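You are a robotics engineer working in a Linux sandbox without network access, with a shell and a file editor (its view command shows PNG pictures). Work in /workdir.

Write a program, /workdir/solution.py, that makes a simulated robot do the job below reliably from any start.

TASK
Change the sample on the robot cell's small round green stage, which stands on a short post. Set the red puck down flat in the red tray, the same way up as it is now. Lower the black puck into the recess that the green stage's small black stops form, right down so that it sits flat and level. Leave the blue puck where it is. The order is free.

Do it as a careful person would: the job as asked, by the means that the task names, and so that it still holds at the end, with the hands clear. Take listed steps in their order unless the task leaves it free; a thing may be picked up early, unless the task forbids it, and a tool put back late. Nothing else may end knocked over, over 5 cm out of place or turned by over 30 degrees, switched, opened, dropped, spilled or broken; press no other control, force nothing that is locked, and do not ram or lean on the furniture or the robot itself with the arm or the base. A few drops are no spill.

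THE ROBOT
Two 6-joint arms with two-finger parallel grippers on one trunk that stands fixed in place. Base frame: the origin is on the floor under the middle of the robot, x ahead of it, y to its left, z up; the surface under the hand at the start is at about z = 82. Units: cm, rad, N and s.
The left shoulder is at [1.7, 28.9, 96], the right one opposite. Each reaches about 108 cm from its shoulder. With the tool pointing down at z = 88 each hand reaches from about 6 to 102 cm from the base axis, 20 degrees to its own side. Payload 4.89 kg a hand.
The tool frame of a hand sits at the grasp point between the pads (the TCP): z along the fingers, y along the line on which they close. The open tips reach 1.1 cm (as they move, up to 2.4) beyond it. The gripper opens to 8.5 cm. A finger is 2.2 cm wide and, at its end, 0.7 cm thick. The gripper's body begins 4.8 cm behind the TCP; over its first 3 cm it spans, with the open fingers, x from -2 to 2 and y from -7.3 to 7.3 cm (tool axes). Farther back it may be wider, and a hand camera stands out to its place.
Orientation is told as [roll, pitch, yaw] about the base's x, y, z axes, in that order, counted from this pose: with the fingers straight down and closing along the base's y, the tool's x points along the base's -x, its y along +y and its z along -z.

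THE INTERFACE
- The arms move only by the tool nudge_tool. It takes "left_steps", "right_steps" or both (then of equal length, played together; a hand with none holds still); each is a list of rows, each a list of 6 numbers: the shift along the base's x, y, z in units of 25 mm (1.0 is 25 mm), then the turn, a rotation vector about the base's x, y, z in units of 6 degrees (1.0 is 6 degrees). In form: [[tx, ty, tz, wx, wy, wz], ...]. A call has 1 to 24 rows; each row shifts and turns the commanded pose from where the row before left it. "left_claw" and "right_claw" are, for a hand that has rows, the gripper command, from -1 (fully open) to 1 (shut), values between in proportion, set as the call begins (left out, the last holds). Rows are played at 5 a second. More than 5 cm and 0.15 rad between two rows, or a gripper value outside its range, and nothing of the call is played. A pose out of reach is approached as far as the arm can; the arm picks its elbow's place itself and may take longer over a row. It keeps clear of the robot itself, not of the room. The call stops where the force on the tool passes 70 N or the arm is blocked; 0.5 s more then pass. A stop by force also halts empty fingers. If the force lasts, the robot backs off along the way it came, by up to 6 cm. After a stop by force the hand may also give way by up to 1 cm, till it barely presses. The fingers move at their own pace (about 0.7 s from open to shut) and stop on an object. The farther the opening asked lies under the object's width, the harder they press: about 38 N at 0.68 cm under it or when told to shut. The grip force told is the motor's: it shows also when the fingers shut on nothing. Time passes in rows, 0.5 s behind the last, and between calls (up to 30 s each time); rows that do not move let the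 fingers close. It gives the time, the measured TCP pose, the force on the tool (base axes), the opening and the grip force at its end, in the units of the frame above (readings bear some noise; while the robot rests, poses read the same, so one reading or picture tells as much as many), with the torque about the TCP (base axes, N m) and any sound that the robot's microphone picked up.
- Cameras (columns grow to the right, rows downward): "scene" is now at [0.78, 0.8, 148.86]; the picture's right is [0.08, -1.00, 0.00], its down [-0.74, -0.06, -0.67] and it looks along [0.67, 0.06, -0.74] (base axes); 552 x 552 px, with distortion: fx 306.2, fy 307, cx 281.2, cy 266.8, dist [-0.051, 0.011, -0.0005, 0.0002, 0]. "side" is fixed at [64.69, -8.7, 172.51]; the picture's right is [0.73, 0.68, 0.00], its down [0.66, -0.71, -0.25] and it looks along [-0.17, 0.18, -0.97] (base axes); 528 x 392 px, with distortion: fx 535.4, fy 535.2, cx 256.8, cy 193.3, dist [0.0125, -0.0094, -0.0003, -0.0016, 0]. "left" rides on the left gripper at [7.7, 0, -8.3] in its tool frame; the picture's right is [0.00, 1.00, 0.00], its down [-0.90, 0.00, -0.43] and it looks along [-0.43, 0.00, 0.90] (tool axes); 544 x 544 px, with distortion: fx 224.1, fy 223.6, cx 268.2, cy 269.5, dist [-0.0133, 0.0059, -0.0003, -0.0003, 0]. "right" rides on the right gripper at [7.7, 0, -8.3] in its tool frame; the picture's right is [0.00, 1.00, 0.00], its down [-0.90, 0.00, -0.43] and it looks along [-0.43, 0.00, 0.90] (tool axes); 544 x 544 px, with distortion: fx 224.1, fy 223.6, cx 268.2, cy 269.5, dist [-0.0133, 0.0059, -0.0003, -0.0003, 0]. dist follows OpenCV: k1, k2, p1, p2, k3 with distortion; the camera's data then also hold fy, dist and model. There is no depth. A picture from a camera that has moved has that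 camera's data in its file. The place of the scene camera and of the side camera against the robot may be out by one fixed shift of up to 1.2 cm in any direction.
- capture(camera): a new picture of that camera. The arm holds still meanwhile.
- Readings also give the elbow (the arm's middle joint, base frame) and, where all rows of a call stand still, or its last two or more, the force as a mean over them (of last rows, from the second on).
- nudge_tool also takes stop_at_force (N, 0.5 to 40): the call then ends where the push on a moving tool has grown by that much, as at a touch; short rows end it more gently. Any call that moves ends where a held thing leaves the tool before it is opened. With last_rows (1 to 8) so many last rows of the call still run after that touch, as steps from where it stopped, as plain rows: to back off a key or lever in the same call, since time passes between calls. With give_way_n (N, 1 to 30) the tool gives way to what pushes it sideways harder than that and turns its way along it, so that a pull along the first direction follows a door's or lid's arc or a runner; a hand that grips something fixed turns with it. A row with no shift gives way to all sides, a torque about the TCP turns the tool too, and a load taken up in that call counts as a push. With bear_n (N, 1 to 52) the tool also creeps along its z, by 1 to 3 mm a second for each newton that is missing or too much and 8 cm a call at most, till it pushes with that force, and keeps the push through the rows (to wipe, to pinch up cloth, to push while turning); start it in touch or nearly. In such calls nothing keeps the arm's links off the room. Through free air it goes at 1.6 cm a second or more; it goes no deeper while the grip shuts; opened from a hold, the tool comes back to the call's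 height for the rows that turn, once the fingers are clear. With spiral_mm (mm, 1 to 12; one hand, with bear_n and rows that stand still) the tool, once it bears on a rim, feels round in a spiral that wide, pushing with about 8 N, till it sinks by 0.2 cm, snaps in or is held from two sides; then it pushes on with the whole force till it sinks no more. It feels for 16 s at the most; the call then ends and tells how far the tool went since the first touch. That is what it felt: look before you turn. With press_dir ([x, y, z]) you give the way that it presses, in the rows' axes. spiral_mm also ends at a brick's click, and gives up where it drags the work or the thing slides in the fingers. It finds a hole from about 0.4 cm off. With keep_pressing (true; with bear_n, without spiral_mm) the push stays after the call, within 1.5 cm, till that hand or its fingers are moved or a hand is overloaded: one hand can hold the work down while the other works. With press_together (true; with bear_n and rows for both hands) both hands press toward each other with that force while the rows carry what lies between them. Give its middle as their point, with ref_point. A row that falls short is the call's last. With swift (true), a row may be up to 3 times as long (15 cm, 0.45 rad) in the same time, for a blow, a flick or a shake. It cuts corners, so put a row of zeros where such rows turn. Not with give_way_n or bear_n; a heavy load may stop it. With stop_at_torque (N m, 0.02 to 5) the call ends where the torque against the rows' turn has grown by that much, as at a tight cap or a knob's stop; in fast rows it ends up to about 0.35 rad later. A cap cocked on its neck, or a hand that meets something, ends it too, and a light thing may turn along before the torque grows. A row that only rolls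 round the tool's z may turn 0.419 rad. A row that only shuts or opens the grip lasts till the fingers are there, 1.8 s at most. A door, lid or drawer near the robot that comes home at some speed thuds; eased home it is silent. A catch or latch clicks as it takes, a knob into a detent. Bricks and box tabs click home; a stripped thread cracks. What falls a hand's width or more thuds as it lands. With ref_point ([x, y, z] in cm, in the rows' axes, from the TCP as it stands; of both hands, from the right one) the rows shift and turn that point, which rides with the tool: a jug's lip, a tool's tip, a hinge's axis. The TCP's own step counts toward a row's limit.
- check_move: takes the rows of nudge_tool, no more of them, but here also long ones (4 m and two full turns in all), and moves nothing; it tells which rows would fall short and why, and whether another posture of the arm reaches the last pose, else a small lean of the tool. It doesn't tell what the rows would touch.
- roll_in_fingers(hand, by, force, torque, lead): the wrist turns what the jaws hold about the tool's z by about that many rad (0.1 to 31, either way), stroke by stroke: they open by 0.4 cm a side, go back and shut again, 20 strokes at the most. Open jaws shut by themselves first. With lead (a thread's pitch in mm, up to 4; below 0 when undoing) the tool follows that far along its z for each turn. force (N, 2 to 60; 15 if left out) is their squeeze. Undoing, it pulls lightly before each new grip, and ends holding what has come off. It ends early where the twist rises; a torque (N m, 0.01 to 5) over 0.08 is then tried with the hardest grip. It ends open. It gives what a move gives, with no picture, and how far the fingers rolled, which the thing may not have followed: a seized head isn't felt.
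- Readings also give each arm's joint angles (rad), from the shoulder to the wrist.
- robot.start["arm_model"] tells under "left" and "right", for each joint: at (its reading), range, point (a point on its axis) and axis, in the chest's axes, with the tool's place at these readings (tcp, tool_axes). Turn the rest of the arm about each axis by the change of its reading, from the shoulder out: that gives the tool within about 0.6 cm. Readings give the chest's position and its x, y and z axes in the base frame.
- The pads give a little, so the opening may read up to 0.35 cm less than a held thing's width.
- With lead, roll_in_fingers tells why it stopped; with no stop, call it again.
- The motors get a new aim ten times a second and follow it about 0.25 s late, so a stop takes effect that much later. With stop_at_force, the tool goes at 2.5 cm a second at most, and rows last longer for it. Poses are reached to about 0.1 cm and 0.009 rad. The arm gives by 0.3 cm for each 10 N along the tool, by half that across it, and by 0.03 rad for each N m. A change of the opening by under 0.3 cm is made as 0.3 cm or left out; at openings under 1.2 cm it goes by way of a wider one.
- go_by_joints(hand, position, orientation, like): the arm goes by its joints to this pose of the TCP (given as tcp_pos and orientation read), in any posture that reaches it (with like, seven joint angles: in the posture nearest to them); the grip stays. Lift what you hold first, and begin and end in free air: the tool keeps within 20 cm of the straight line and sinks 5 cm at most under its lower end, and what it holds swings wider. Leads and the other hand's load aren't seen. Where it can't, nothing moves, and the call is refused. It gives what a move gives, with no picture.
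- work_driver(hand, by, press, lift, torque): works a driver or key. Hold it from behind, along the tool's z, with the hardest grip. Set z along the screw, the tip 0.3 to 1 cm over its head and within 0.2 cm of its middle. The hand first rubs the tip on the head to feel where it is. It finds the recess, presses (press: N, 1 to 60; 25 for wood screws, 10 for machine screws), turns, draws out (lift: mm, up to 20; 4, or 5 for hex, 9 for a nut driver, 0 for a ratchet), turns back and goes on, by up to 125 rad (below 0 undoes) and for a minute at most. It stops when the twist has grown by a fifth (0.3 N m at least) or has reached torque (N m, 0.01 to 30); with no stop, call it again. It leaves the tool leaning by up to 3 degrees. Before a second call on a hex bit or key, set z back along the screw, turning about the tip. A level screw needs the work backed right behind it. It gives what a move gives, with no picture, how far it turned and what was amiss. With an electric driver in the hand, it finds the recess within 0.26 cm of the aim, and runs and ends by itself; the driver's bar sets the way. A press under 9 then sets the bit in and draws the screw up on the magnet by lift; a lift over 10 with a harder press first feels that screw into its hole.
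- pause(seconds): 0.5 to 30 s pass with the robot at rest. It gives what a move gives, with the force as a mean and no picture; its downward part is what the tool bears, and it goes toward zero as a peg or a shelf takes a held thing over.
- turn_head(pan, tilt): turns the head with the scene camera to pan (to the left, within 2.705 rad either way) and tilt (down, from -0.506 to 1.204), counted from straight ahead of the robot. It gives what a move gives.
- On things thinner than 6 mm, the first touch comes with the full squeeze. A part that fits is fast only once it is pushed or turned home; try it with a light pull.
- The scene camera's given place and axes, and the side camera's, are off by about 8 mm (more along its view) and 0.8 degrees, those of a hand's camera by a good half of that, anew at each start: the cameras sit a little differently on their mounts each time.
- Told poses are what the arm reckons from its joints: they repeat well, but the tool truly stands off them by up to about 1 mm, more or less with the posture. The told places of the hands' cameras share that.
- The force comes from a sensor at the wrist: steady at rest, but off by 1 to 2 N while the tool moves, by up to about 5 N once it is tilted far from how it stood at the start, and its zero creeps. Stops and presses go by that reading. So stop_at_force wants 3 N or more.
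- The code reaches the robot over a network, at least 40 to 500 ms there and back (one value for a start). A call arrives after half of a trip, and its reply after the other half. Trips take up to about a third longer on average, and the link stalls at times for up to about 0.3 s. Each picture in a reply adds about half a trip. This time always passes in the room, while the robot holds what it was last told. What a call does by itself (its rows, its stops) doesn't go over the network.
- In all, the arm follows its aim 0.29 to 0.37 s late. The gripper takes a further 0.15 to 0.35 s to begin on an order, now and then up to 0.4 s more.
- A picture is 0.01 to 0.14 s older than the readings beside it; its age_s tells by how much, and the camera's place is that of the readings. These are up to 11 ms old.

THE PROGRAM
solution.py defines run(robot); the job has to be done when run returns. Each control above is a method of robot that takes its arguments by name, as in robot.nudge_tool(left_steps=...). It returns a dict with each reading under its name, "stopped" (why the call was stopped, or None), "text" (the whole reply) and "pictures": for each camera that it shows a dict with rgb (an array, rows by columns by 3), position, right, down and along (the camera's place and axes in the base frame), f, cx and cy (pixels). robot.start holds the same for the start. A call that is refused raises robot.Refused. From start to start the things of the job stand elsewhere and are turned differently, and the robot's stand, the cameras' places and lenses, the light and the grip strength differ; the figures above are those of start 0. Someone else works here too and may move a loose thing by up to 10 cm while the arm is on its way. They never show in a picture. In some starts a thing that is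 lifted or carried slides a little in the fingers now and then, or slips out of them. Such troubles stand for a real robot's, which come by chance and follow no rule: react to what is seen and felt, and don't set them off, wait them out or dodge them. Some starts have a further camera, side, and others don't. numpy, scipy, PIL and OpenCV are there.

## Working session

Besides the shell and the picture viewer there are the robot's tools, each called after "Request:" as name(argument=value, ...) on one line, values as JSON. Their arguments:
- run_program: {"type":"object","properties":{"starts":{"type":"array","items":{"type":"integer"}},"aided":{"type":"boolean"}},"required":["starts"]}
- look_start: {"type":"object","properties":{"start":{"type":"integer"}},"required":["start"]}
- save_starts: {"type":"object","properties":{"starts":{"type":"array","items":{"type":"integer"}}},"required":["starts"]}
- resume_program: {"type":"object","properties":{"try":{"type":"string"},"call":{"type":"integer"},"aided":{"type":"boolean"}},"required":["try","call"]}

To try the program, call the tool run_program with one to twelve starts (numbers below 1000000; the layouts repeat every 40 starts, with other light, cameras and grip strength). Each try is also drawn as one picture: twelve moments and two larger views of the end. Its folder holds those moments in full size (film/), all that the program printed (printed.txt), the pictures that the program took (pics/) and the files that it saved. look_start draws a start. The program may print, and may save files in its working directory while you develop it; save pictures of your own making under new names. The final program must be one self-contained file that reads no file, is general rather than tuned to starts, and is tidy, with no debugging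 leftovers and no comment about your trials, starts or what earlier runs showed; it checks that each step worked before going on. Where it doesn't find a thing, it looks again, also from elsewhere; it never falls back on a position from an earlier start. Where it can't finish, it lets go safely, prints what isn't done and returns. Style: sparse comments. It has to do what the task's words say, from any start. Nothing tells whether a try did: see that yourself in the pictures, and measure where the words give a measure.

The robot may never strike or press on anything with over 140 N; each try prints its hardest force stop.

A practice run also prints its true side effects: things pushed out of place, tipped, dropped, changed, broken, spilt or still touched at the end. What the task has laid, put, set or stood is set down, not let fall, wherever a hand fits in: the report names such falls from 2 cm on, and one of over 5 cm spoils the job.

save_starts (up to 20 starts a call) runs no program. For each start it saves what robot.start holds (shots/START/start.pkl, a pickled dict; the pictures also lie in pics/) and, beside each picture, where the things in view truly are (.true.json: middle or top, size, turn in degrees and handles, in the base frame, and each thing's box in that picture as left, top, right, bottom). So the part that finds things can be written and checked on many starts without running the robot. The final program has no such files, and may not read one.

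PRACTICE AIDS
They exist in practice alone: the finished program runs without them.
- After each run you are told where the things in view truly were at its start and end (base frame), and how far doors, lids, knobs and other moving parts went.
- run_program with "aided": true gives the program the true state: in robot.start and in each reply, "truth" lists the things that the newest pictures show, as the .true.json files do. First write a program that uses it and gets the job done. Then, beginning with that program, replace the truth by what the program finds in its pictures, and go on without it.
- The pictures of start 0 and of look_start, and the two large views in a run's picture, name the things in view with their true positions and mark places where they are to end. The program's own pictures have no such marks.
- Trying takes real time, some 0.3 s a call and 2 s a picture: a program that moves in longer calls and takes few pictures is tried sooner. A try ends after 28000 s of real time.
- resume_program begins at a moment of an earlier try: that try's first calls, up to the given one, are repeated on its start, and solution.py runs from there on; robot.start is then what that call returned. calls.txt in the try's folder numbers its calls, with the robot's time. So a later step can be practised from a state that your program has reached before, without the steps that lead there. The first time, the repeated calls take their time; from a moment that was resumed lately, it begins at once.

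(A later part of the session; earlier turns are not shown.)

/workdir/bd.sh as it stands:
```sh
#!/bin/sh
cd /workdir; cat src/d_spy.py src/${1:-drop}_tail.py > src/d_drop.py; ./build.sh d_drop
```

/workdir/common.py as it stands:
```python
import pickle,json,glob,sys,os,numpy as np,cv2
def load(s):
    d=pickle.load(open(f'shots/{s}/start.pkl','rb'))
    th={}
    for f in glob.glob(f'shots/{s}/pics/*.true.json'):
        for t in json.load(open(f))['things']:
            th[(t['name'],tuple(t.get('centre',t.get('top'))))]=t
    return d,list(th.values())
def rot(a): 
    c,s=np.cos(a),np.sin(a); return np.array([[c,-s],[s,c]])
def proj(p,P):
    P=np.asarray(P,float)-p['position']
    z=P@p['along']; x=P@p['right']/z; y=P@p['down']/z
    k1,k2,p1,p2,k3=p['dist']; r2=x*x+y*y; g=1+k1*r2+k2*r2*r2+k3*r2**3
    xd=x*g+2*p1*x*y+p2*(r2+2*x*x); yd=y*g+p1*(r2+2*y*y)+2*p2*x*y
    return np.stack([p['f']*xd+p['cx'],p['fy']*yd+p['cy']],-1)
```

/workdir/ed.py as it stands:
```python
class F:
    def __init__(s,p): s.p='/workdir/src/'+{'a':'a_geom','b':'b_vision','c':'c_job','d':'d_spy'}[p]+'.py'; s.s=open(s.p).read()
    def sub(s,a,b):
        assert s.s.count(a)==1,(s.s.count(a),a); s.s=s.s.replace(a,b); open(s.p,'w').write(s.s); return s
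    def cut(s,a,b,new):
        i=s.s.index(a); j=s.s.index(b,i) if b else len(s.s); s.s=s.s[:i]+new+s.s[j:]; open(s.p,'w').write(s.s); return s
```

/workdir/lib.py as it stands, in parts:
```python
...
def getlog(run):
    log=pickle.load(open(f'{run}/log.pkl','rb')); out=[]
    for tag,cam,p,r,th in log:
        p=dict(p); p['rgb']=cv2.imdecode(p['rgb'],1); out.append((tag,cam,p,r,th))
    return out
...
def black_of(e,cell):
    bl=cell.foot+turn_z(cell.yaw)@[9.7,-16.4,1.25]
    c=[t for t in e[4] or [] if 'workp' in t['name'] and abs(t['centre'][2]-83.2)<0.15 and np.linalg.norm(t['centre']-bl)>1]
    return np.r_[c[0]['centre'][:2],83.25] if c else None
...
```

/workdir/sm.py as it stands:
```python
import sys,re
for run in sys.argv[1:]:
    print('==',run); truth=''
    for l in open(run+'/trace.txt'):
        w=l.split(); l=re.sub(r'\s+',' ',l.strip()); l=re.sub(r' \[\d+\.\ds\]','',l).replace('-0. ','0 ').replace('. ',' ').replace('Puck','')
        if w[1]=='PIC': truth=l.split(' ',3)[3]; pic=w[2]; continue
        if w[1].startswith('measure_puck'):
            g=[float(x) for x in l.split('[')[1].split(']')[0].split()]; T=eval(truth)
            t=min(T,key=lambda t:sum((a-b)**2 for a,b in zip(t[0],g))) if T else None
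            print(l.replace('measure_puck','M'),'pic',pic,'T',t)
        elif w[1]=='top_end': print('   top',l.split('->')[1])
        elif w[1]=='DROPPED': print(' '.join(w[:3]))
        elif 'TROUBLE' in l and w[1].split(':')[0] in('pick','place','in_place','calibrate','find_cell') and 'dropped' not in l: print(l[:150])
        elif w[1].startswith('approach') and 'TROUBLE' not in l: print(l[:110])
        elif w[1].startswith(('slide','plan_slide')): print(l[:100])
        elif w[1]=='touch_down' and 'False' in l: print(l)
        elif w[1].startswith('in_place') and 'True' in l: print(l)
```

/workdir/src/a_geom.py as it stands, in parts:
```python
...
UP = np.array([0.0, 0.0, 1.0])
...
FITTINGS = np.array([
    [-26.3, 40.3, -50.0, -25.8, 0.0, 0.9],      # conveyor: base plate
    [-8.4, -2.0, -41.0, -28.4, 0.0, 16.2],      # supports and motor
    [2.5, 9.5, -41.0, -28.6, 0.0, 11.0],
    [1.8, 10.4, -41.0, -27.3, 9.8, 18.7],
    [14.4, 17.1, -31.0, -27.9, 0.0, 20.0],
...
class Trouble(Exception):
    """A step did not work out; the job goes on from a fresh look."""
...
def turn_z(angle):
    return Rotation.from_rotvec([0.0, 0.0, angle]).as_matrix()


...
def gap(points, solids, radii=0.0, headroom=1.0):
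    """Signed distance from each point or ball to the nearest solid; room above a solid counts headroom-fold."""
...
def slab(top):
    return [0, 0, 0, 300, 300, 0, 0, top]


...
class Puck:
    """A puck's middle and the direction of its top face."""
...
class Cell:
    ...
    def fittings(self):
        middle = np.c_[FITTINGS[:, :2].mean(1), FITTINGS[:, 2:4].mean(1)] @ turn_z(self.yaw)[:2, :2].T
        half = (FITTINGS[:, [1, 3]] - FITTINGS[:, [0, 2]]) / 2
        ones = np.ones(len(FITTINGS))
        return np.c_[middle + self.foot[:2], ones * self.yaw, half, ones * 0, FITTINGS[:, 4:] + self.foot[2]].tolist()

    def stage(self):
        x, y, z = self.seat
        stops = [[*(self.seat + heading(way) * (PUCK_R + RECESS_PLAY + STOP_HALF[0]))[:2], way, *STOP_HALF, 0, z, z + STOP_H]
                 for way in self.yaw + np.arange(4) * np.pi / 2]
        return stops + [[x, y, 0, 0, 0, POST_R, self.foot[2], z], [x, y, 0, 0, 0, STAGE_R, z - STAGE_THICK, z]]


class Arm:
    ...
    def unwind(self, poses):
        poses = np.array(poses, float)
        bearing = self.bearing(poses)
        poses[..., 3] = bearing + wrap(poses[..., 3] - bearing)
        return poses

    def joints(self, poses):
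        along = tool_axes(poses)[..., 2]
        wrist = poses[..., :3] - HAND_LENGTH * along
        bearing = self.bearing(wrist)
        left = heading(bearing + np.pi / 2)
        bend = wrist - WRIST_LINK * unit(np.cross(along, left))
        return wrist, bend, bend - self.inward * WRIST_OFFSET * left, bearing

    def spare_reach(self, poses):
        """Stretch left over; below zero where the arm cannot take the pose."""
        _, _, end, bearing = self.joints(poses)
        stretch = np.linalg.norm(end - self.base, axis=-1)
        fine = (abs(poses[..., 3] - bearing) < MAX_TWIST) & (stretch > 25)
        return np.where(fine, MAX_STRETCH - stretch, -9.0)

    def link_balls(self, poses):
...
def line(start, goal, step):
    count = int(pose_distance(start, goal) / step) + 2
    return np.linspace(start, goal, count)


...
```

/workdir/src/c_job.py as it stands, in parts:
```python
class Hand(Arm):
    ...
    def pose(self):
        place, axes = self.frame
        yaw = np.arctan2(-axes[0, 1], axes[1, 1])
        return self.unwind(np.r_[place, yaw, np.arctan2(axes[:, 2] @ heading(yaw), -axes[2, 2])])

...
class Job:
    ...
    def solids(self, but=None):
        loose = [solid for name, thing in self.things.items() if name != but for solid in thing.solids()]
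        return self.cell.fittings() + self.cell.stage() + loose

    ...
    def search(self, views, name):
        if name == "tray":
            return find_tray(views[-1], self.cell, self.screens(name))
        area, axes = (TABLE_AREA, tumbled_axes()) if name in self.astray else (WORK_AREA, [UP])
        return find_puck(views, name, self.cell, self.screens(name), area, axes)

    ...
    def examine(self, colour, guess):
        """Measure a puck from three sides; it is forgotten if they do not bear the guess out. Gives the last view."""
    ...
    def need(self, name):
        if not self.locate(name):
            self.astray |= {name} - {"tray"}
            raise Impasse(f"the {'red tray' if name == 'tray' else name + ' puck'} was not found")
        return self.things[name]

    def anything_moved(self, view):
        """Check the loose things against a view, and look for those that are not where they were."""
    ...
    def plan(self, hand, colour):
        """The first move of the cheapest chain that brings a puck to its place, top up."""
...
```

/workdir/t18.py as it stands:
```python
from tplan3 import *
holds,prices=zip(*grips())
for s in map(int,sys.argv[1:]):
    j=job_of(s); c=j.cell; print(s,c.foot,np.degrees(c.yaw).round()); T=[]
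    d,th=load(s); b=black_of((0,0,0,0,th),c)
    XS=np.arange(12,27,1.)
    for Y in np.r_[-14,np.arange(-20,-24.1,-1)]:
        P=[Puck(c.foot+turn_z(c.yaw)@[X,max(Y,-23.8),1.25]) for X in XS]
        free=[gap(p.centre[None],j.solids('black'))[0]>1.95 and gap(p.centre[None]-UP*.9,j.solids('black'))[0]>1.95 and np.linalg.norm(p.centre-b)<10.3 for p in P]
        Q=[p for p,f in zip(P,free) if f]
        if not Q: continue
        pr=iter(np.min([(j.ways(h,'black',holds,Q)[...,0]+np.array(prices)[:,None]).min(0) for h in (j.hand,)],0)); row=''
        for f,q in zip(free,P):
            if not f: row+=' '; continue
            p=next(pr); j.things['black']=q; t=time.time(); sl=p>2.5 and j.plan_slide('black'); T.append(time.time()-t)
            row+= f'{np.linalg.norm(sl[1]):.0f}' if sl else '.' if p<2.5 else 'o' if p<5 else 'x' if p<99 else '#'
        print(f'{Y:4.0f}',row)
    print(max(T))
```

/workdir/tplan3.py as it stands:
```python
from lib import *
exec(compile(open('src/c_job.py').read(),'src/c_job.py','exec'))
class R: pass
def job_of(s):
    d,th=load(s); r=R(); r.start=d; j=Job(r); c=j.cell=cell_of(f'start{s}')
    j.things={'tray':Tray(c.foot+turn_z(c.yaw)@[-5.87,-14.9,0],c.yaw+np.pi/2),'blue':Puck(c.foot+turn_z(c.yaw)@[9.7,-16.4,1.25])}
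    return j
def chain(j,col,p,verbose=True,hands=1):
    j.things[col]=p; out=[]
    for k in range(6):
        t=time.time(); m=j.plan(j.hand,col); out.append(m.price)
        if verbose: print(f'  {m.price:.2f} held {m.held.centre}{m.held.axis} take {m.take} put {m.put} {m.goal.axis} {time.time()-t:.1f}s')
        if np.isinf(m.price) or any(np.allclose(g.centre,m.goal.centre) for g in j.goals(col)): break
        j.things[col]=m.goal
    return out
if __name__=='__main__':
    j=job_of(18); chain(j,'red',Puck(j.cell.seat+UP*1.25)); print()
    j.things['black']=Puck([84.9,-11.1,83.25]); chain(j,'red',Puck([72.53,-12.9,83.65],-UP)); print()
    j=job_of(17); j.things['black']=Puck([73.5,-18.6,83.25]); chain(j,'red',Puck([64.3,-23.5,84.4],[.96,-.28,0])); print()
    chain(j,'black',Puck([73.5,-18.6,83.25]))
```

```bash
cd /workdir && python sm.py runs/027_start71 | tail -12 | cut -c1-120; for s in 71 79; do grep -B14 "slide:black -> None" runs/027_start$s/trace.txt | grep nudge | cut -c1-135 | head -0; done; grep -A12 "DROPPED" runs/027_start71/trace.txt | grep nudge | cut -c1-330;  grep -A12 "plan_slide:black -> (" runs/027_start79/trace.txt | grep nudge | cut -c1-330
```

```text
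105.0 M:black -> (([100.17 -7.92 83.25],[0 0 1.]), 0.06) pic 18 T ([91.7, -10.0, 83.2], 0)
105.0 slide:black -> None
116.5 M:black -> (([ 91.82 -10.02 83.25],[0 0 1.]), 0.41) pic 22 T ([91.7, -10.0, 83.2], 0)
121.3 approach:black -> ([91.5 -9.4 85.39 -1.05 0.52], ([0.42 0 2.22],[-0.5 0 -0.87]))
163.4 M:black -> (([75.88 13.39 91.25],[0 0 1.]), 0.42) pic 29 T ([75.8, 13.5, 91.2], 0)
163.4 in_place:black -> True
180.2 M:red -> (([69.67 -1.63 83.65],[0 0 1.]), 0.65) pic 32 T ([69.6, -1.6, 83.6], 0)
180.2 in_place:red -> True
195.4 M:black -> (([75.88 13.42 91.25],[0 0 1.]), 0.37) pic 35 T ([75.8, 13.5, 91.2], 0)
198.6 approach:black -> ([75.9 13.43 93.14 0.35 0 ], ([0 0 1.89],[0 0 -1.]))
235.4 M:black -> (([75.82 13.23 91.25],[0 0 1.]), 0.39) pic 42 T ([75.8, 13.3, 91.2], 0)
235.4 in_place:black -> True
  85.7    . nudge l [91.35, -8.35, 90.77] [0.002, -0.585, -1.284] 0.0 18.1 [0.2, 0.3, 0.5] 
  87.9    . nudge l [90.97, -9.37, 91.96] [-0.005, -0.798, -0.693] 0.0 18.0 [0.1, 1.9, 0.1] 
  91.4    . nudge l [91.01, -9.35, 87.73] [-0.003, -0.796, -0.695] 0.0 18.2 [0.2, 1.7, 0.2] 
  94.1    . nudge l [91.08, -9.37, 87.33] [0.009, -0.811, -0.703] 0.0 17.9 [-0.2, 1.3, 0.4] ['the left forearm leant on something, up to 30 N']
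  96.5    . nudge l [91.79, -9.53, 88.63] [0.014, -0.817, -0.709] 0.0 18.0 [0.4, 1.7, -0.3] ['the left forearm leant on something, up to 81 N', 'stopped in row 4 (left hand): the arm was blocked; the commanded pose is now the measured one']
  98.8    . nudge l [91.79, -9.51, 91.98] [-0.003, -0.817, -0.697] 0.0 18.1 [-0.3, 1.6, -0.6] 
 100.4    . nudge l [92.29, -7.93, 97.74] [-0.002, -0.539, -0.729] 0.0 17.8 [-0.2, 0.9, 0.9] 
 102.5    . nudge l [92.03, 0.55, 95.78] [0.005, -0.578, -0.48] 0.0 17.7 [-0.6, 0.6, 0.9] 
 174.6     . nudge l [93.35, -14.93, 91.94] [0.002, -0.791, -0.522] 0.0 21.5 [1.1, 0.2, 1.4] 
 177.7     . nudge l [93.48, -14.93, 87.83] [0.0, -0.805, -0.529] 0.0 21.9 [1.1, -0.1, 1.4] 
 180.3     . nudge l [93.47, -14.93, 86.93] [0.0, -0.805, -0.529] 0.0 16.7 [1.6, 0.2, 2.4] ["stopped in row 10 (left hand): the force on the tool changed by as much as was asked; the commanded pose now lies on the row's line, as far along as the tool got"]
 185.3     . nudge l [88.01, -12.58, 87.22] [0.005, -0.826, -0.524] 0.0 22.2 [1.8, -0.1, 1.3] ['the left forearm leant on something, up to 78 N', 'stopped in row 23 (left hand): the arm was blocked (forearm on something outside); the commanded pose is now the measured one']
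 188.0     . nudge l [88.08, -12.67, 91.83] [0.005, -0.826, -0.524] 0.0 21.6 [1.5, 0.3, 1.0] ['the left forearm leant on something, up to 54 N']
 189.4     . nudge l [91.12, -11.56, 92.25] [-0.002, -0.556, -0.367] 0.0 21.9 [1.0, -0.1, 1.2] 
 191.4     . nudge l [87.93, -11.25, 90.3] [0.004, -0.504, 0.208] 0.0 21.8 [0.8, 1.0, 1.2] 
```

```bash
cd /workdir && grep -h -E "leant|blocked" runs/*/trace.txt /dev/null -H | sed -E 's/ +/ /g' | cut -c1-200 | head -20; cat > t25.py <<'E'
from tplan3 import *
for s,P in ((31,[91.05,-9.37,87.4,-.7,.8]),(39,[88.3,-12.7,86.95,-.524,.81])):
    j=job_of(s); c=j.cell; h=j.hand; S=j.solids()+[slab(82)]; P=np.array([P]); C,r=h.link_balls(P)
    g=np.array([gap(C[0],[s],r) for s in S]); print(s,h.spare_reach(P))
    for b in range(len(r)):
        if g[:,b].min()<3: print(b,(C[0,b]-c.foot)@turn_z(c.yaw),r[b],g[:,b].argmin(),g[:,b].min().round(2))
E
python t25.py
```

```text
runs/010_start17/trace.txt: 186.0 . nudge l [83.73, -11.84, 85.73] [0.011, 0.878, -2.808] 5.52 0.1 [-0.3, 2.1, 3.6] ['the left forearm leant on something, up to 23 N']
runs/010_start17/trace.txt: 187.7 . nudge l [83.72, -11.84, 85.72] [0.014, 0.878, -2.805] 3.96 20.7 [-0.6, 2.1, 3.2] ['the left forearm leant on something, up to 27 N']
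runs/010_start17/trace.txt: 190.4 . nudge l [83.63, -11.84, 89.2] [-0.016, 0.871, -2.835] 3.96 20.7 [-1.0, 1.8, 2.1] ['the left forearm leant on something, up to 27 N']
runs/011_start18/trace.txt:8983.0 . nudge r [65.37, -20.96, 97.24] [-0.007, -0.457, 0.241] 5.57 0.1 [-0.6, 0.5, -1.0] ['the right forearm leant on something, up to 13 N']
runs/027_start68/trace.txt: 88.2 . nudge l [84.63, -17.15, 87.61] [0.003, -0.815, -0.702] 0.0 35.1 [-0.6, 2.4, -2.2] ['the left forearm leant on something, up to 44 N']
runs/027_start68/trace.txt: 90.2 . nudge l [84.97, -17.22, 88.92] [0.007, -0.822, -0.707] 0.0 35.2 [-0.1, 2.9, -1.9] ['the left forearm leant on something, up to 75 N', 'stopped in row 3 (left hand): 
runs/027_start71/trace.txt: 94.1 . nudge l [91.08, -9.37, 87.33] [0.009, -0.811, -0.703] 0.0 17.9 [-0.2, 1.3, 0.4] ['the left forearm leant on something, up to 30 N']
runs/027_start71/trace.txt: 96.5 . nudge l [91.79, -9.53, 88.63] [0.014, -0.817, -0.709] 0.0 18.0 [0.4, 1.7, -0.3] ['the left forearm leant on something, up to 81 N', 'stopped in row 4 (left hand): th
runs/027_start79/trace.txt: 185.3 . nudge l [88.01, -12.58, 87.22] [0.005, -0.826, -0.524] 0.0 22.2 [1.8, -0.1, 1.3] ['the left forearm leant on something, up to 78 N', 'stopped in row 23 (left hand):
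runs/027_start79/trace.txt: 188.0 . nudge l [88.08, -12.67, 91.83] [0.005, -0.826, -0.524] 0.0 21.6 [1.5, 0.3, 1.0] ['the left forearm leant on something, up to 54 N']
31 [6.6]
5 [-2.78 -3.56 15.31] 4.4 27 2.54
6 [-1.71 -0.41 15.31] 4.4 26 2.34
7 [-0.63  2.73 15.31] 4.4 25 2.31
8 [ 0.45  5.88 15.31] 4.4 25 2.98
39 [7.28]
3 [-5.61 -4.74 13.68] 4.3 26 2.5
4 [-3.72 -2.75 14.41] 4.4 26 1.68
5 [-2.11  0.16 14.41] 4.4 26 1.41
6 [-0.5   3.07 14.41] 4.4 25 1.41
7 [ 1.11  5.98 14.41] 4.4 25 2.22
```

```bash
cd /workdir && grep -n -B1 -A1 "leant" runs/027_start71/calls.txt | cut -c1-300 | head -5; cat > t25.py <<'E'
from tplan3 import *
for s,hn,P in ((28,0,[84.63,-17.15,87.7,-.7,.8]),(17,0,[83.73,-11.84,85.73,-2.808,-.878]),(18,1,[65.37,-20.96,97.24,.241,.457])):
    j=job_of(s); c=j.cell; h=(j.hand,j.spare)[hn]; S=j.solids()+[slab(82)]; P=h.unwind(np.array([P])); C,r=h.link_balls(P)
    g=np.array([gap(C[0],[s],r) for s in S]); print(s,h.spare_reach(P))
    for b in range(len(r)):
        if g[:,b].min()<3.5: print(b,(C[0,b]-c.foot)@turn_z(c.yaw),r[b],g[:,b].argmin(),g[:,b].min().round(2))
L=getlog('runs/027_start71'); r=L[15][3]; j=job_of(31); j.hand.state=r; c=j.cell; d,_=load(31); M=d['arm_model']['left']
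print(j.hand.pose,r['left_joint angles'],r['left_elbow']); print([(x-c.foot)@turn_z(c.yaw) for x in j.hand.joints(j.hand.pose)[:3]], j.hand.link_balls(j.hand.pose[None])[0][0,19])
pts=np.array(M['point']+[M['tcp']],float); ax=np.array(M['axis'],float)
for k in range(6):
    R=Rotation.from_rotvec(ax[k]*(r['left_joint angles'][k]-M['at'][k])); pts[k+1:]=pts[k]+R.apply(pts[k+1:]-pts[k])
    if k<5: ax[k+1:]=R.apply(ax[k+1:])
W=np.array(r['chest position'])+pts@np.array(r['chest axes']); print(np.c_[W,(W-c.foot)@turn_z(c.yaw),ax])
E
python t25.py; ls runs/027_start71/film runs/027_start68/film runs/027_start79/film | tr '\n' ' '
```

```text
28 [7.68]
5 [-3.53 -2.42 15.48] 4.4 26 2.63
6 [-1.93  0.5  15.48] 4.4 26 2.49
7 [-0.33  3.41 15.48] 4.4 25 2.51
8 [ 1.28  6.32 15.48] 4.4 25 3.33
17 [4.94]
3 [-10.53  -3.46  12.93] 4.3 11 2.39
4 [-8.46 -1.6  13.5 ] 4.4 29 3.04
5 [-6.76  1.25 13.5 ] 4.4 26 1.9
6 [-5.05  4.1  13.5 ] 4.4 26 1.72
7 [-3.34  6.96 13.5 ] 4.4 25 2.37
10 [-8.35 10.73 16.21] 4.4 14 3.39
11 [-11.23  12.45  17.67] 4.4 14 2.72
18 [34.98]
[90.97 -9.37 91.96 -0.7   0.8 ] [0.347, 1.077, 0.0, 0.866, 2.707, 1.321, -0.248] [40.9, 28.59, 116.19]
[array([  1.98, -11.62,  26.85]), array([-4.82, -9.28, 19.91]), array([-0.49,  3.3 , 19.91])] [ 41.15  29.2  116.15]
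runs/027_start68/film: 00_0s.png 01_12s.png 02_33s.png 03_45s.png 04_62s.png 05_77s.png 06_94s.png 07_107s.png 08_124s.png 09_144s.png 10_174s.png 11_190s.png  runs/027_start71/film: 00_0s.png 01_21s.png 02_42s.png 03_60s.png 04_77s.png 05_94s.png 06_108s.png 07_127s.png 08_155s.png 09_185s.png 10_219s.png 11_244s.png  runs/027_start79/film: 00_0s.png 01_18s.png 02_45s.png 03_61s.png 04_79s.png 05_102s.png 06_124s.png 07_148s.png 08_185s.png 09_210s.png 10_251s.png 11_287s.png Traceback (most recent call last):
  File "/workdir/t25.py", line 13, in <module>
    W=np.array(r['chest position'])+pts@np.array(r['chest axes']); print(np.c_[W,(W-c.foot)@turn_z(c.yaw),ax])
                                                                         ~~~~~^^^^^^^^^^^^^^^^^^^^^^^^^^^^^^^
    res = self.concatenate(tuple(objs), axis=axis)
ValueError: all the input array dimensions except for the concatenation axis must match exactly, but along dimension 0, the array at index 0 has size 8 and the array at index 2 has size 7
```

```bash
cd /workdir && cat > t26.py <<'E'
from tplan3 import *
import re
best={}
for f in sorted(glob.glob('runs/*/trace.txt')):
    run=os.path.dirname(f); j=job_of(int(run.split('start')[-1])%40); c=j.cell; S=c.fittings()+c.stage(); nf=len(FITTINGS)
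    for hn,h in zip('lr',(j.hand,j.spare)):
        P=[];last=None
        for l in open(f):
            m=re.search(r'nudge %s (\[.*?\]) (\[.*?\])'%hn,l)
            if not m: continue
            h.state={h.name+'_tcp_pos':eval(m[1]),h.name+'_orientation':eval(m[2])}; p=h.pose
            if 'leant' in l: last=None; continue
            if last is not None: P+=list(line(last,p,2))
            last=p
        if not P: continue
        P=np.array(P); P=P[h.spare_reach(P)>-1]; C,r=h.link_balls(P)
        for name,SS in (('stage',S[nf:]),('sens',S[11:16]),('conv',S[:11])):
            g=gap(C,SS)
            for b in range(len(r)): best.setdefault((b,name),[]).append(g[:,b].min())
for b in range(28): print(b,r[b],*[(n,np.sort(best[b,n])[:3]) for n in ('stage','sens','conv')])
E
python t26.py | sed 's/array//g; s/, dtype=float32//g'; grep -B3 -A1 "leant" runs/011_start18/trace.txt | cut -c1-150
```

```text
0 4.3 ('stage', ([7.14, 8.32, 8.93])) ('sens', ([13.47, 14.09, 15.11])) ('conv', ([7.52, 7.58, 7.79]))
1 4.3 ('stage', ([5.97, 6.8 , 7.13])) ('sens', ([10.47, 12.24, 12.96])) ('conv', ([7.86, 9.34, 9.49]))
2 4.3 ('stage', ([5.68, 6.54, 6.65])) ('sens', ([ 8.04,  9.26, 10.27])) ('conv', ([8.12, 8.59, 9.72]))
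3 4.3 ('stage', ([5.72, 6.15, 6.65])) ('sens', ([6.48, 6.82, 6.95])) ('conv', ([ 6.88,  9.77, 10.2 ]))
4 4.4 ('stage', ([5.62, 6.36, 6.76])) ('sens', ([7.75, 8.95, 9.44])) ('conv', ([7.94, 8.47, 9.72]))
5 4.4 ('stage', ([6.03, 6.09, 6.72])) ('sens', ([7.  , 8.96, 9.07])) ('conv', ([ 7.02,  7.28, 12.87]))
6 4.4 ('stage', ([6.17, 6.52, 6.99])) ('sens', ([7.5 , 8.66, 9.43])) ('conv', ([ 6.74,  6.86, 16.03]))
7 4.4 ('stage', ([6.47, 7.01, 7.13])) ('sens', ([ 8.42,  9.47, 10.18])) ('conv', ([ 6.65,  6.73, 17.32]))
8 4.4 ('stage', ([6.6 , 7.48, 7.75])) ('sens', ([10.2 , 10.95, 11.67])) ('conv', ([ 5.9 ,  6.58, 17.98]))
9 4.4 ('stage', ([7.7 , 7.7 , 8.79])) ('sens', ([ 8.58,  8.84, 11.1 ])) ('conv', ([ 6.86,  6.9 , 19.3 ]))
10 4.4 ('stage', ([ 8.79, 10.13, 11.35])) ('sens', ([8.88, 9.46, 9.53])) ('conv', ([ 7.  ,  7.45, 18.95]))
11 4.4 ('stage', ([10.09, 13.14, 14.26])) ('sens', ([ 7.37,  8.17, 10.11])) ('conv', ([ 7.06,  7.58, 18.97]))
12 4.4 ('stage', ([12.34, 16.34, 16.37])) ('sens', ([ 6.66,  8.23, 10.45])) ('conv', ([ 6.1 ,  6.73, 19.43]))
13 4.4 ('stage', ([15.16, 18.67, 18.85])) ('sens', ([7.51, 9.12, 9.12])) ('conv', ([ 5.77,  6.72, 19.27]))
14 4.4 ('stage', ([18.24, 21.37, 21.57])) ('sens', ([ 8.49,  9.17, 10.17])) ('conv', ([ 5.86,  6.65, 18.94]))
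15 4.4 ('stage', ([21.45, 24.29, 24.46])) ('sens', ([ 9.65,  9.93, 10.45])) ('conv', ([ 5.6 ,  6.81, 19.3 ]))
16 4.4 ('stage', ([24.79, 26.93, 27.37])) ('sens', ([ 9.  , 10.72, 10.73])) ('conv', ([ 5.86,  7.76, 20.32]))
17 4.4 ('stage', ([28.2 , 29.64, 30.57])) ('sens', ([ 7.87, 10.89, 11.42])) ('conv', ([ 6.9 ,  9.84, 21.91]))
18 4.4 ('stage', ([31.67, 32.52, 33.68])) ('sens', ([ 8.  , 11.06, 11.73])) ('conv', ([ 8.74, 12.62, 23.96]))
19 6.0 ('stage', ([34.68, 35.11, 36.38])) ('sens', ([ 8.62, 11.22, 11.99])) ('conv', ([11.06, 15.29, 26.  ]))
20 6.0 ('stage', ([33.54, 34.18, 36.02])) ('sens', ([ 8.62, 11.49, 11.99])) ('conv', ([12.83, 16.47, 22.91]))
21 6.0 ('stage', ([32.98, 33.91, 35.66])) ('sens', ([ 9.36, 12.18, 12.73])) ('conv', ([13.76, 17.07, 20.14]))
22 6.0 ('stage', ([33.11, 33.92, 35.94])) ('sens', ([11.92, 13.62, 15.12])) ('conv', ([16.12, 17.76, 19.05]))
23 5.5 ('stage', ([36.05, 36.41, 38.63])) ('sens', ([10.  , 13.67, 14.1 ])) ('conv', ([17.75, 21.12, 21.56]))
24 5.5 ('stage', ([38.76, 40.89, 42.34])) ('sens', ([11.06, 13.61, 13.84])) ('conv', ([21.52, 25.14, 25.99]))
25 5.5 ('stage', ([41.96, 45.55, 45.97])) ('sens', ([14.17, 15.17, 15.37])) ('conv', ([25.82, 29.53, 30.42]))
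26 5.5 ('stage', ([45.55, 49.89, 50.19])) ('sens', ([17.91, 18.28, 18.42])) ('conv', ([30.21, 34.  , 34.63]))
27 5.5 ('stage', ([49.45, 53.93, 54.27])) ('sens', ([21.13, 21.97, 22.24])) ('conv', ([34.64, 36.19, 36.31]))
8977.1     . nudge r [67.74, -14.77, 95.2] [0.0, -0.347, 1.939] 5.57 0.1 [-0.5, 0.2, -0.8] 
8977.1     PIC 1151 [([71.1, -17.1, 83.6], 0), ([100.0, -22.7, 83.2], 180), ([86.8, -17.7, 83.2], 0)]
8980.3     . nudge r [69.38, -16.27, 99.82] [0.007, -0.461, 1.146] 5.57 0.2 [-1.3, -0.3, -1.7] 
8983.0     . nudge r [65.37, -20.96, 97.24] [-0.007, -0.457, 0.241] 5.57 0.1 [-0.6, 0.5, -1.0] ['the right forearm leant on something, up to 13 N']
8983.0     PIC 1152 [([71.1, -17.1, 83.6], 0), ([100.0, -22.7, 83.2], 180), ([86.8, -17.7, 83.2], 0)]
```

```bash
cd /workdir && cat > t27.py <<'E'
from tplan3 import *
for s in range(40):
    j=job_of(s); c=j.cell; d,th=load(s); j.things['black']=Puck(black_of((0,0,0,0,th),c)); j.things['red']=Puck(c.seat+UP*1.25)
    a=j.plan(j.hand,'red'); j.things['red']=a.goal; b=j.plan(j.hand,'black')
    def g(m,col):
        P=np.array([m.take[1:],m.put[1:]]); C,r=j.hand.link_balls(P); return gap(C,j.solids(col),r).min()
    if s in (2,13,28,31,39,8) or max(a.price,b.price)>1.5 or min(g(a,'red'),g(b,'black'))<5: print(s,'%.2f %.2f'%(a.price,b.price),a.take[-1].round(2),b.take[-1].round(2),'link gaps %.1f %.1f'%(g(a,'red'),g(b,'black')))
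E
python - <<'E'
from ed import F
a=F('a')
a.cut("        links = [(wrist","        centres = [a[","""        links = [(wrist, bend, np.linspace(0, 1.2, 4), 4.4), (bend, end, np.linspace(0.2, 0.7, 3), 4.8),
                 (end, elbow, np.array([0.0, 1.0]), 7.0), (end, elbow, np.linspace(0.12, 0.88, 9), 5.2),
                 (elbow, elbow + offset, np.linspace(0.4, 1.1, 3), 6.5),
                 (elbow + offset, self.base + offset, np.linspace(0.1, 0.6, 5), 6.0)]
""")
a.sub("radii + 0.5).min(1)]","radii + 0.8).min(1)]")
F('c').sub('''        return self.state["stopped"]

    def open_to''','''        if "leant on" in self.state["text"]:
            raise Trouble(f"the {self.name} arm touched something")
        return self.state["stopped"]

    def open_to''')
E
python t27.py; grep -E "^ *(19[5-8])\.[0-9] " runs/027_start71/trace.txt | cut -c1-150 | head; grep "calibrate ->" runs/027_start71/trace.txt | cut -c1-150; python -c "
from common import load
print([t for t in load(31)[1] if 'nest' in t['name']])"
```

```text
0 0.29 0.43 0.0 -0.17 link gaps 8.1 3.7
2 0.30 0.55 0.0 0.35 link gaps 8.4 9.0
8 0.41 0.38 0.17 0.17 link gaps 6.5 7.8
13 0.30 0.53 0.0 0.35 link gaps 8.5 7.3
28 0.31 0.72 0.0 0.52 link gaps 6.4 5.0
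29 0.30 0.64 0.0 0.52 link gaps 6.1 5.0
31 0.30 0.72 0.0 0.52 link gaps 9.0 5.1
39 0.31 0.82 0.0 0.52 link gaps 5.8 4.1
 195.4   . nudge l [76.46, 13.09, 97.23] [0.002, -0.307, 0.45] 5.52 0.1 [-0.9, 0.2, 0.9] 
 195.4   PIC 35 [([69.6, -1.6, 83.6], 0), ([75.8, 13.5, 91.2], 0), ([85.1, -3.2, 83.2], 0)]
 195.4    fit_puck:black -> (Puck([75.88 13.42 91.25],[0. 0. 1.]), 0.37) [0.0s]
 195.4   measure_puck:black -> (Puck([75.88 13.42 91.25],[0. 0. 1.]), 0.37) [0.6s]
 195.4    fit_puck:blue -> (Puck([85.31 -3.28 83.25],[0. 0. 1.]), 0.58) [0.0s]
 195.4    fit_puck:black -> (Puck([75.9  13.68 91.25],[0. 0. 1.]), 0.39) [0.0s]
 195.4   anything_moved -> False [0.0s]
 195.4  in_place:black -> False [1.0s]
 195.4    plan:black -> 0.31 held [-0. -0. -1.] take [ 5.5  75.9  13.68 93.14  0.35  0.  ] put [ 5.5  75.91 13.32 93.14  0.35  0.  ] [0. 0. 1.] [0.7s]
 198.6    . nudge l [75.82, 13.63, 98.21] [0.002, 0.003, 0.349] 5.52 0.1 [0.1, -1.0, 1.3] 
  24.4   calibrate -> ([75.91 13.32 90.  ], [ 0.05 -0.29  0.15 -0.    0.01 -0.  ], 0.28) [0.0s]
  24.4  calibrate -> None [1.5s]
[{'name': 'first cell pick-up nest', 'top': [75.9, 13.4, 90.0], 'size': [4.6, 4.6], 'yaw': -1.0}]
```

```bash
cd /workdir && python - <<'E'
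from ed import F
c=F('c')
c.sub("def anything_moved(self, view):","def anything_moved(self, view, but=None):").sub("before = dict(self.things)","before = {name: known for name, known in self.things.items() if name != but}")
c.sub("self.anything_moved(self.examine(colour, self.need(colour)))","self.anything_moved(self.examine(colour, self.need(colour)), but=colour)")
E
sed -i 's/XS=np.arange(12,27,1.)/XS=np.arange(15,27,1.)/; s/np.r_\[-14,np.arange(-20,-24.1,-1)\]/(-20.5,-22,-23.5)/' t18.py; python t18.py 31 39; ./bd.sh far
```

```text
31 [75.9 13.4 82. ] -1.0
 -20 ....447777##
 -22 .......o7###
 -24 .......77###
4.337844610214233
39 [71.5  4.4 82. ] 4.0
 -20 ...444777#  
 -22 .......74#  
 -24 .....472##  
4.420201063156128
1483 solution.py
```

Request:
run_program(starts=[71,79,68], aided=true)

```text
start 71: the program ran to its end; ended at 252 s after 107 calls; force stops 0; side effects: none; picture: runs/028_start71/film.png
truly, at the start (base frame, cm): round workpiece middle [75.9, 13.4, 91.2], turned -1.0 degrees; reject tray top [69.7, -1.4, 82.4], turned 89.0 degrees; round workpiece middle [91.7, -10.0, 83.2], turned 60.0 degrees; first cell pick-up nest top [75.9, 13.4, 90.0], turned -1.0 degrees; reject tray middle [69.7, -1.4, 83.2], turned 89.0 degrees
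truly, at the end (base frame, cm): round workpiece middle [69.6, -1.3, 83.6], turned -11.0 degrees; reject tray top [69.7, -1.4, 82.4], turned 89.0 degrees; round workpiece middle [75.8, 13.5, 91.2], turned 61.0 degrees; first cell pick-up nest top [75.9, 13.4, 90.0], turned -1.0 degrees
truly, parts that move: first robot turret turns from -70 (shut) to 70 (open) degrees: 0 at the start, 0 to 0 on the way, 0 at the end; first cell master button slides from 0 (shut) to 4 (open) mm: -0 at the start, -0 to -0 on the way, -0 at the end; first cell teach button slides from 0 (shut) to 4 (open) mm: -0 at the start, -0 to -0 on the way, -0 at the end; first cell emergency stop slides from 0 (shut) to 10 (open) mm: 0 at the start, 0 to 0 on the way, 0 at the end; first cell motors button slides from 0 (shut) to 4 (open) mm: -0 at the start, -0 to -0 on the way, -0 at the end; first robot cell hand turntable turns from 0 (shut) to 360 (open) degrees: 0 at the start, 0 to 0 on the way, 0 at the end; first cell start button slides from 0 (shut) to 4 (open) mm: -0 at the start, -0 to -0 on the way, -0 at the end; first cell home button slides from 0 (shut) to 4 (open) mm: -0 at the start, -0 to -0 on the way, -0 at the end
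solution.py:1173: RuntimeWarning: overflow encountered in exp
  risk = np.where(room > -0.4, 0.3 * np.maximum(1.5 - room, 0) + 3 * np.exp(-room / 0.2), np.inf)
solution.py:1173: RuntimeWarning: overflow encountered in multiply
  risk = np.where(room > -0.4, 0.3 * np.maximum(1.5 - room, 0) + 3 * np.exp(-room / 0.2), np.inf)
Starting over with the black puck: the left arm touched something.
The red puck sits flat in the red tray.
The black puck sits flat in the recess of the stage.

start 79: the program ran to its end; ended at 310 s after 159 calls; force stops 0; side effects: none; picture: runs/028_start79/film.png
truly, at the start (base frame, cm): round workpiece middle [71.5, 4.4, 91.2], turned 4.0 degrees; reject tray top [66.6, -10.8, 82.4], turned 94.0 degrees; round workpiece middle [87.7, -18.2, 83.2], turned 128.0 degrees; first cell pick-up nest top [71.5, 4.4, 90.0], turned 4.0 degrees; reject tray middle [66.6, -10.8, 83.2], turned 94.0 degrees; first robot wrist middle [81.4, 26.7, 143.0], turned to 0.0 degrees (shut -100.0, open 30.0); first cell teach button middle [34.1, 11.1, 76.5], slid to -0.0 (shut 0.0, open 0.4); first cell master button middle [37.0, 3.0, 76.5], slid to -0.0 (shut 0.0, open 0.4); first cell motors button middle [33.8, 16.6, 76.5], slid to -0.0 (shut 0.0, open 0.4); first cell emergency stop middle [30.7, 2.6, 78.8], slid to 0.0 (shut 0.0, open 1.0)
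truly, at the end (base frame, cm): round workpiece middle [66.6, -10.8, 83.6], turned 3.0 degrees; reject tray top [66.6, -10.8, 82.4], turned 94.0 degrees; round workpiece middle [71.8, 4.6, 91.2], turned 153.0 degrees; first cell pick-up nest top [71.5, 4.4, 90.0], turned 4.0 degrees
truly, parts that move: first robot wrist turns from -100 (shut) to 30 (open) degrees: 0 at the start, 0 to 0 on the way, 0 at the end; first cell teach button slides from 0 (shut) to 4 (open) mm: -0 at the start, -0 to -0 on the way, -0 at the end; first cell master button slides from 0 (shut) to 4 (open) mm: -0 at the start, -0 to -0 on the way, -0 at the end; first cell motors button slides from 0 (shut) to 4 (open) mm: -0 at the start, -0 to -0 on the way, -0 at the end; first cell emergency stop slides from 0 (shut) to 10 (open) mm: 0 at the start, 0 to 0 on the way, 0 at the end; first robot turret turns from -70 (shut) to 70 (open) degrees: 0 at the start, 0 to 0 on the way, 0 at the end; first robot cell hand turntable turns from 0 (shut) to 360 (open) degrees: 0 at the start, 0 to 0 on the way, 0 at the end; first cell jog plus button slides from 0 (shut) to 4 (open) mm: -0 at the start, -0 to -0 on the way, -0 at the end
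solution.py:1173: RuntimeWarning: overflow encountered in exp
  risk = np.where(room > -0.4, 0.3 * np.maximum(1.5 - room, 0) + 3 * np.exp(-room / 0.2), np.inf)
solution.py:1173: RuntimeWarning: overflow encountered in multiply
  risk = np.where(room > -0.4, 0.3 * np.maximum(1.5 - room, 0) + 3 * np.exp(-room / 0.2), np.inf)
The red puck sits flat in the red tray.
The black puck sits flat in the recess of the stage.

start 68: the program ran to its end; ended at 238 s after 121 calls; force stops 0; side effects: none; picture: runs/028_start68/film.png
truly, at the start (base frame, cm): round workpiece middle [71.2, 5.1, 91.2], turned 2.0 degrees; reject tray top [65.8, -10.0, 82.4], turned 92.0 degrees; round workpiece middle [85.2, -17.7, 83.2], turned -138.0 degrees; first cell pick-up nest top [71.2, 5.1, 90.0], turned 2.0 degrees; reject tray middle [65.8, -10.0, 83.2], turned 92.0 degrees; first robot wrist middle [81.7, 27.0, 143.0], turned to 0.0 degrees (shut -100.0, open 30.0); round workpiece middle [81.3, -11.0, 83.2], turned 27.0 degrees
truly, at the end (base frame, cm): round workpiece middle [65.6, -10.0, 83.6], turned -38.0 degrees; reject tray top [65.8, -10.0, 82.4], turned 92.0 degrees; round workpiece middle [71.4, 5.3, 91.2], turned -29.0 degrees; first cell pick-up nest top [71.2, 5.1, 90.0], turned 2.0 degrees
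truly, parts that move: first robot wrist turns from -100 (shut) to 30 (open) degrees: 0 at the start, 0 to 0 on the way, 0 at the end; first robot turret turns from -70 (shut) to 70 (open) degrees: 0 at the start, 0 to 0 on the way, 0 at the end; first cell master button slides from 0 (shut) to 4 (open) mm: -0 at the start, -0 to -0 on the way, -0 at the end; first cell teach button slides from 0 (shut) to 4 (open) mm: -0 at the start, -0 to -0 on the way, -0 at the end; first cell emergency stop slides from 0 (shut) to 10 (open) mm: 0 at the start, 0 to 0 on the way, 0 at the end; first cell motors button slides from 0 (shut) to 4 (open) mm: -0 at the start, -0 to -0 on the way, -0 at the end; first cell start button slides from 0 (shut) to 4 (open) mm: -0 at the start, -0 to -0 on the way, -0 at the end; first robot cell hand turntable turns from 0 (shut) to 360 (open) degrees: 0 at the start, 0 to 0 on the way, 0 at the end
solution.py:1173: RuntimeWarning: overflow encountered in exp
  risk = np.where(room > -0.4, 0.3 * np.maximum(1.5 - room, 0) + 3 * np.exp(-room / 0.2), np.inf)
solution.py:1173: RuntimeWarning: overflow encountered in multiply
  risk = np.where(room > -0.4, 0.3 * np.maximum(1.5 - room, 0) + 3 * np.exp(-room / 0.2), np.inf)
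Starting over with the black puck: the left arm touched something.
The red puck sits flat in the red tray.
The black puck sits flat in the recess of the stage.
```

```bash
cd /workdir && grep -h -B2 -A2 "leant" runs/028*/trace.txt | sed -E 's/ +/ /g' | cut -c1-200; python sm.py runs/028_start79 | grep -v -E "top  \[0 0 1|red" | cut -c1-150; grep -A8 "plan_slide:black -> (" runs/028_start79/trace.txt | grep nudge | cut -c1-160; sed -n 1170,1174p solution.py
```

```text
 160.8 PIC 23 [([65.6, -10.0, 83.6], 0), ([70.1, 5.4, 93.0], 12), ([81.3, -11.0, 83.2], 0)]
 160.8 fit_held -> (Puck([ 0.24 -0. 3.1 ],[-0.8 -0. -0.6]), 0.61) [0.3s]
 162.5 . nudge l [69.18, 5.81, 94.96] [-0.006, -0.932, -0.346] 4.01 43.7 [-0.7, 2.7, -1.9] ['the left forearm leant on something, up to 50 N']
 162.5 touch_down TROUBLE the left arm touched something
 162.5 place TROUBLE the left arm touched something
 164.1 . pause l [69.19, 5.82, 94.98] [-0.003, -0.934, -0.346] 4.01 43.7 [-0.6, 2.5, -2.2] ['the left forearm leant on something, up to 52 N']
 166.3 . nudge l [69.04, 5.82, 97.56] [-0.005, -0.921, -0.346] 4.01 43.8 [-0.5, 2.7, -2.4] ['the left forearm leant on something, up to 52 N']
 166.3 recover -> None [0.0s]
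 166.3 plan:black -> 0.22 held [-0.8 -0. -0.6] take [0. 0. 0. 0. 0. 0.] put [ 5.5 69.64 3.28 93.31 0.87 0.92] [0. 0. 1.] [0.4s]
--
 139.7 . nudge l [96.77, -8.15, 87.89] [-0.002, -0.7, -0.696] 0.0 18.0 [0.1, 1.3, -0.3] 
 142.4 . nudge l [96.76, -8.16, 86.49] [-0.002, -0.7, -0.696] 0.0 17.3 [-0.5, 0.9, 1.6] 
 148.2 . nudge l [90.48, -5.34, 84.53] [0.002, -0.714, -0.707] 0.0 16.8 [5.6, -1.3, 10.4] ['the left forearm leant on something, up to 20 N']
 148.2 slide:black TROUBLE the left arm touched something
 148.2 approach:black TROUBLE the left arm touched something
== runs/028_start79
79.6 M:black -> (([ 87.72 -18.21 83.25],[0 0 1.]), 0.40) pic 14 T ([87.7, -18.2, 83.2], 0)
79.6 DROPPED 21.0
123.1 M:black -> (([ 93.81 -16.03 83.25],[0 0 1.]), 0.31) pic 18 T ([93.9, -16.0, 83.2], 0)
123.1 slide:black -> None
123.1 plan_slide:black -> None
140.1 approach:black -> ([ 93.17 -15.39 85.32 -0.7 0.7 ], ([0.6 0 2.2],[-0.64 0 -0.77]))
159.0 touch_down -> False
164.0 touch_down -> False
181.9 M:black -> (([70.9 4.56 91.52],[ 0.17 -0.01 0.98]), 0.51) pic 27 T ([70.9, 4.6, 91.6], 10)
239.4 approach:black -> ([70.88 4.5 93.41 -1.4 0 ], ([0 0 1.89],[0 0 -1.]))
254.9 touch_down -> False
259.5 touch_down -> False
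277.9 M:black -> (([71.81 4.57 91.25],[0 0 1.]), 0.39) pic 48 T ([71.8, 4.6, 91.2], 0)
277.9 in_place:black -> True
302.4 M:black -> (([71.79 4.59 91.25],[0 0 1.]), 0.45) pic 54 T ([71.8, 4.6, 91.2], 0)
302.4 in_place:black -> True
            entries = []
            for play, price in ((1.5, 0.0), (0.7, 0.45)):
                room = hand.clearance(lifted, held.width + play, solids, finger_balls(held.width), 6.0).reshape(3, -1).min(0)
                risk = np.where(room > -0.4, 0.3 * np.maximum(1.5 - room, 0) + 3 * np.exp(-room / 0.2), np.inf)
                entries.append(np.c_[price + effort + risk, np.full(len(poses), held.width + play), poses])
```

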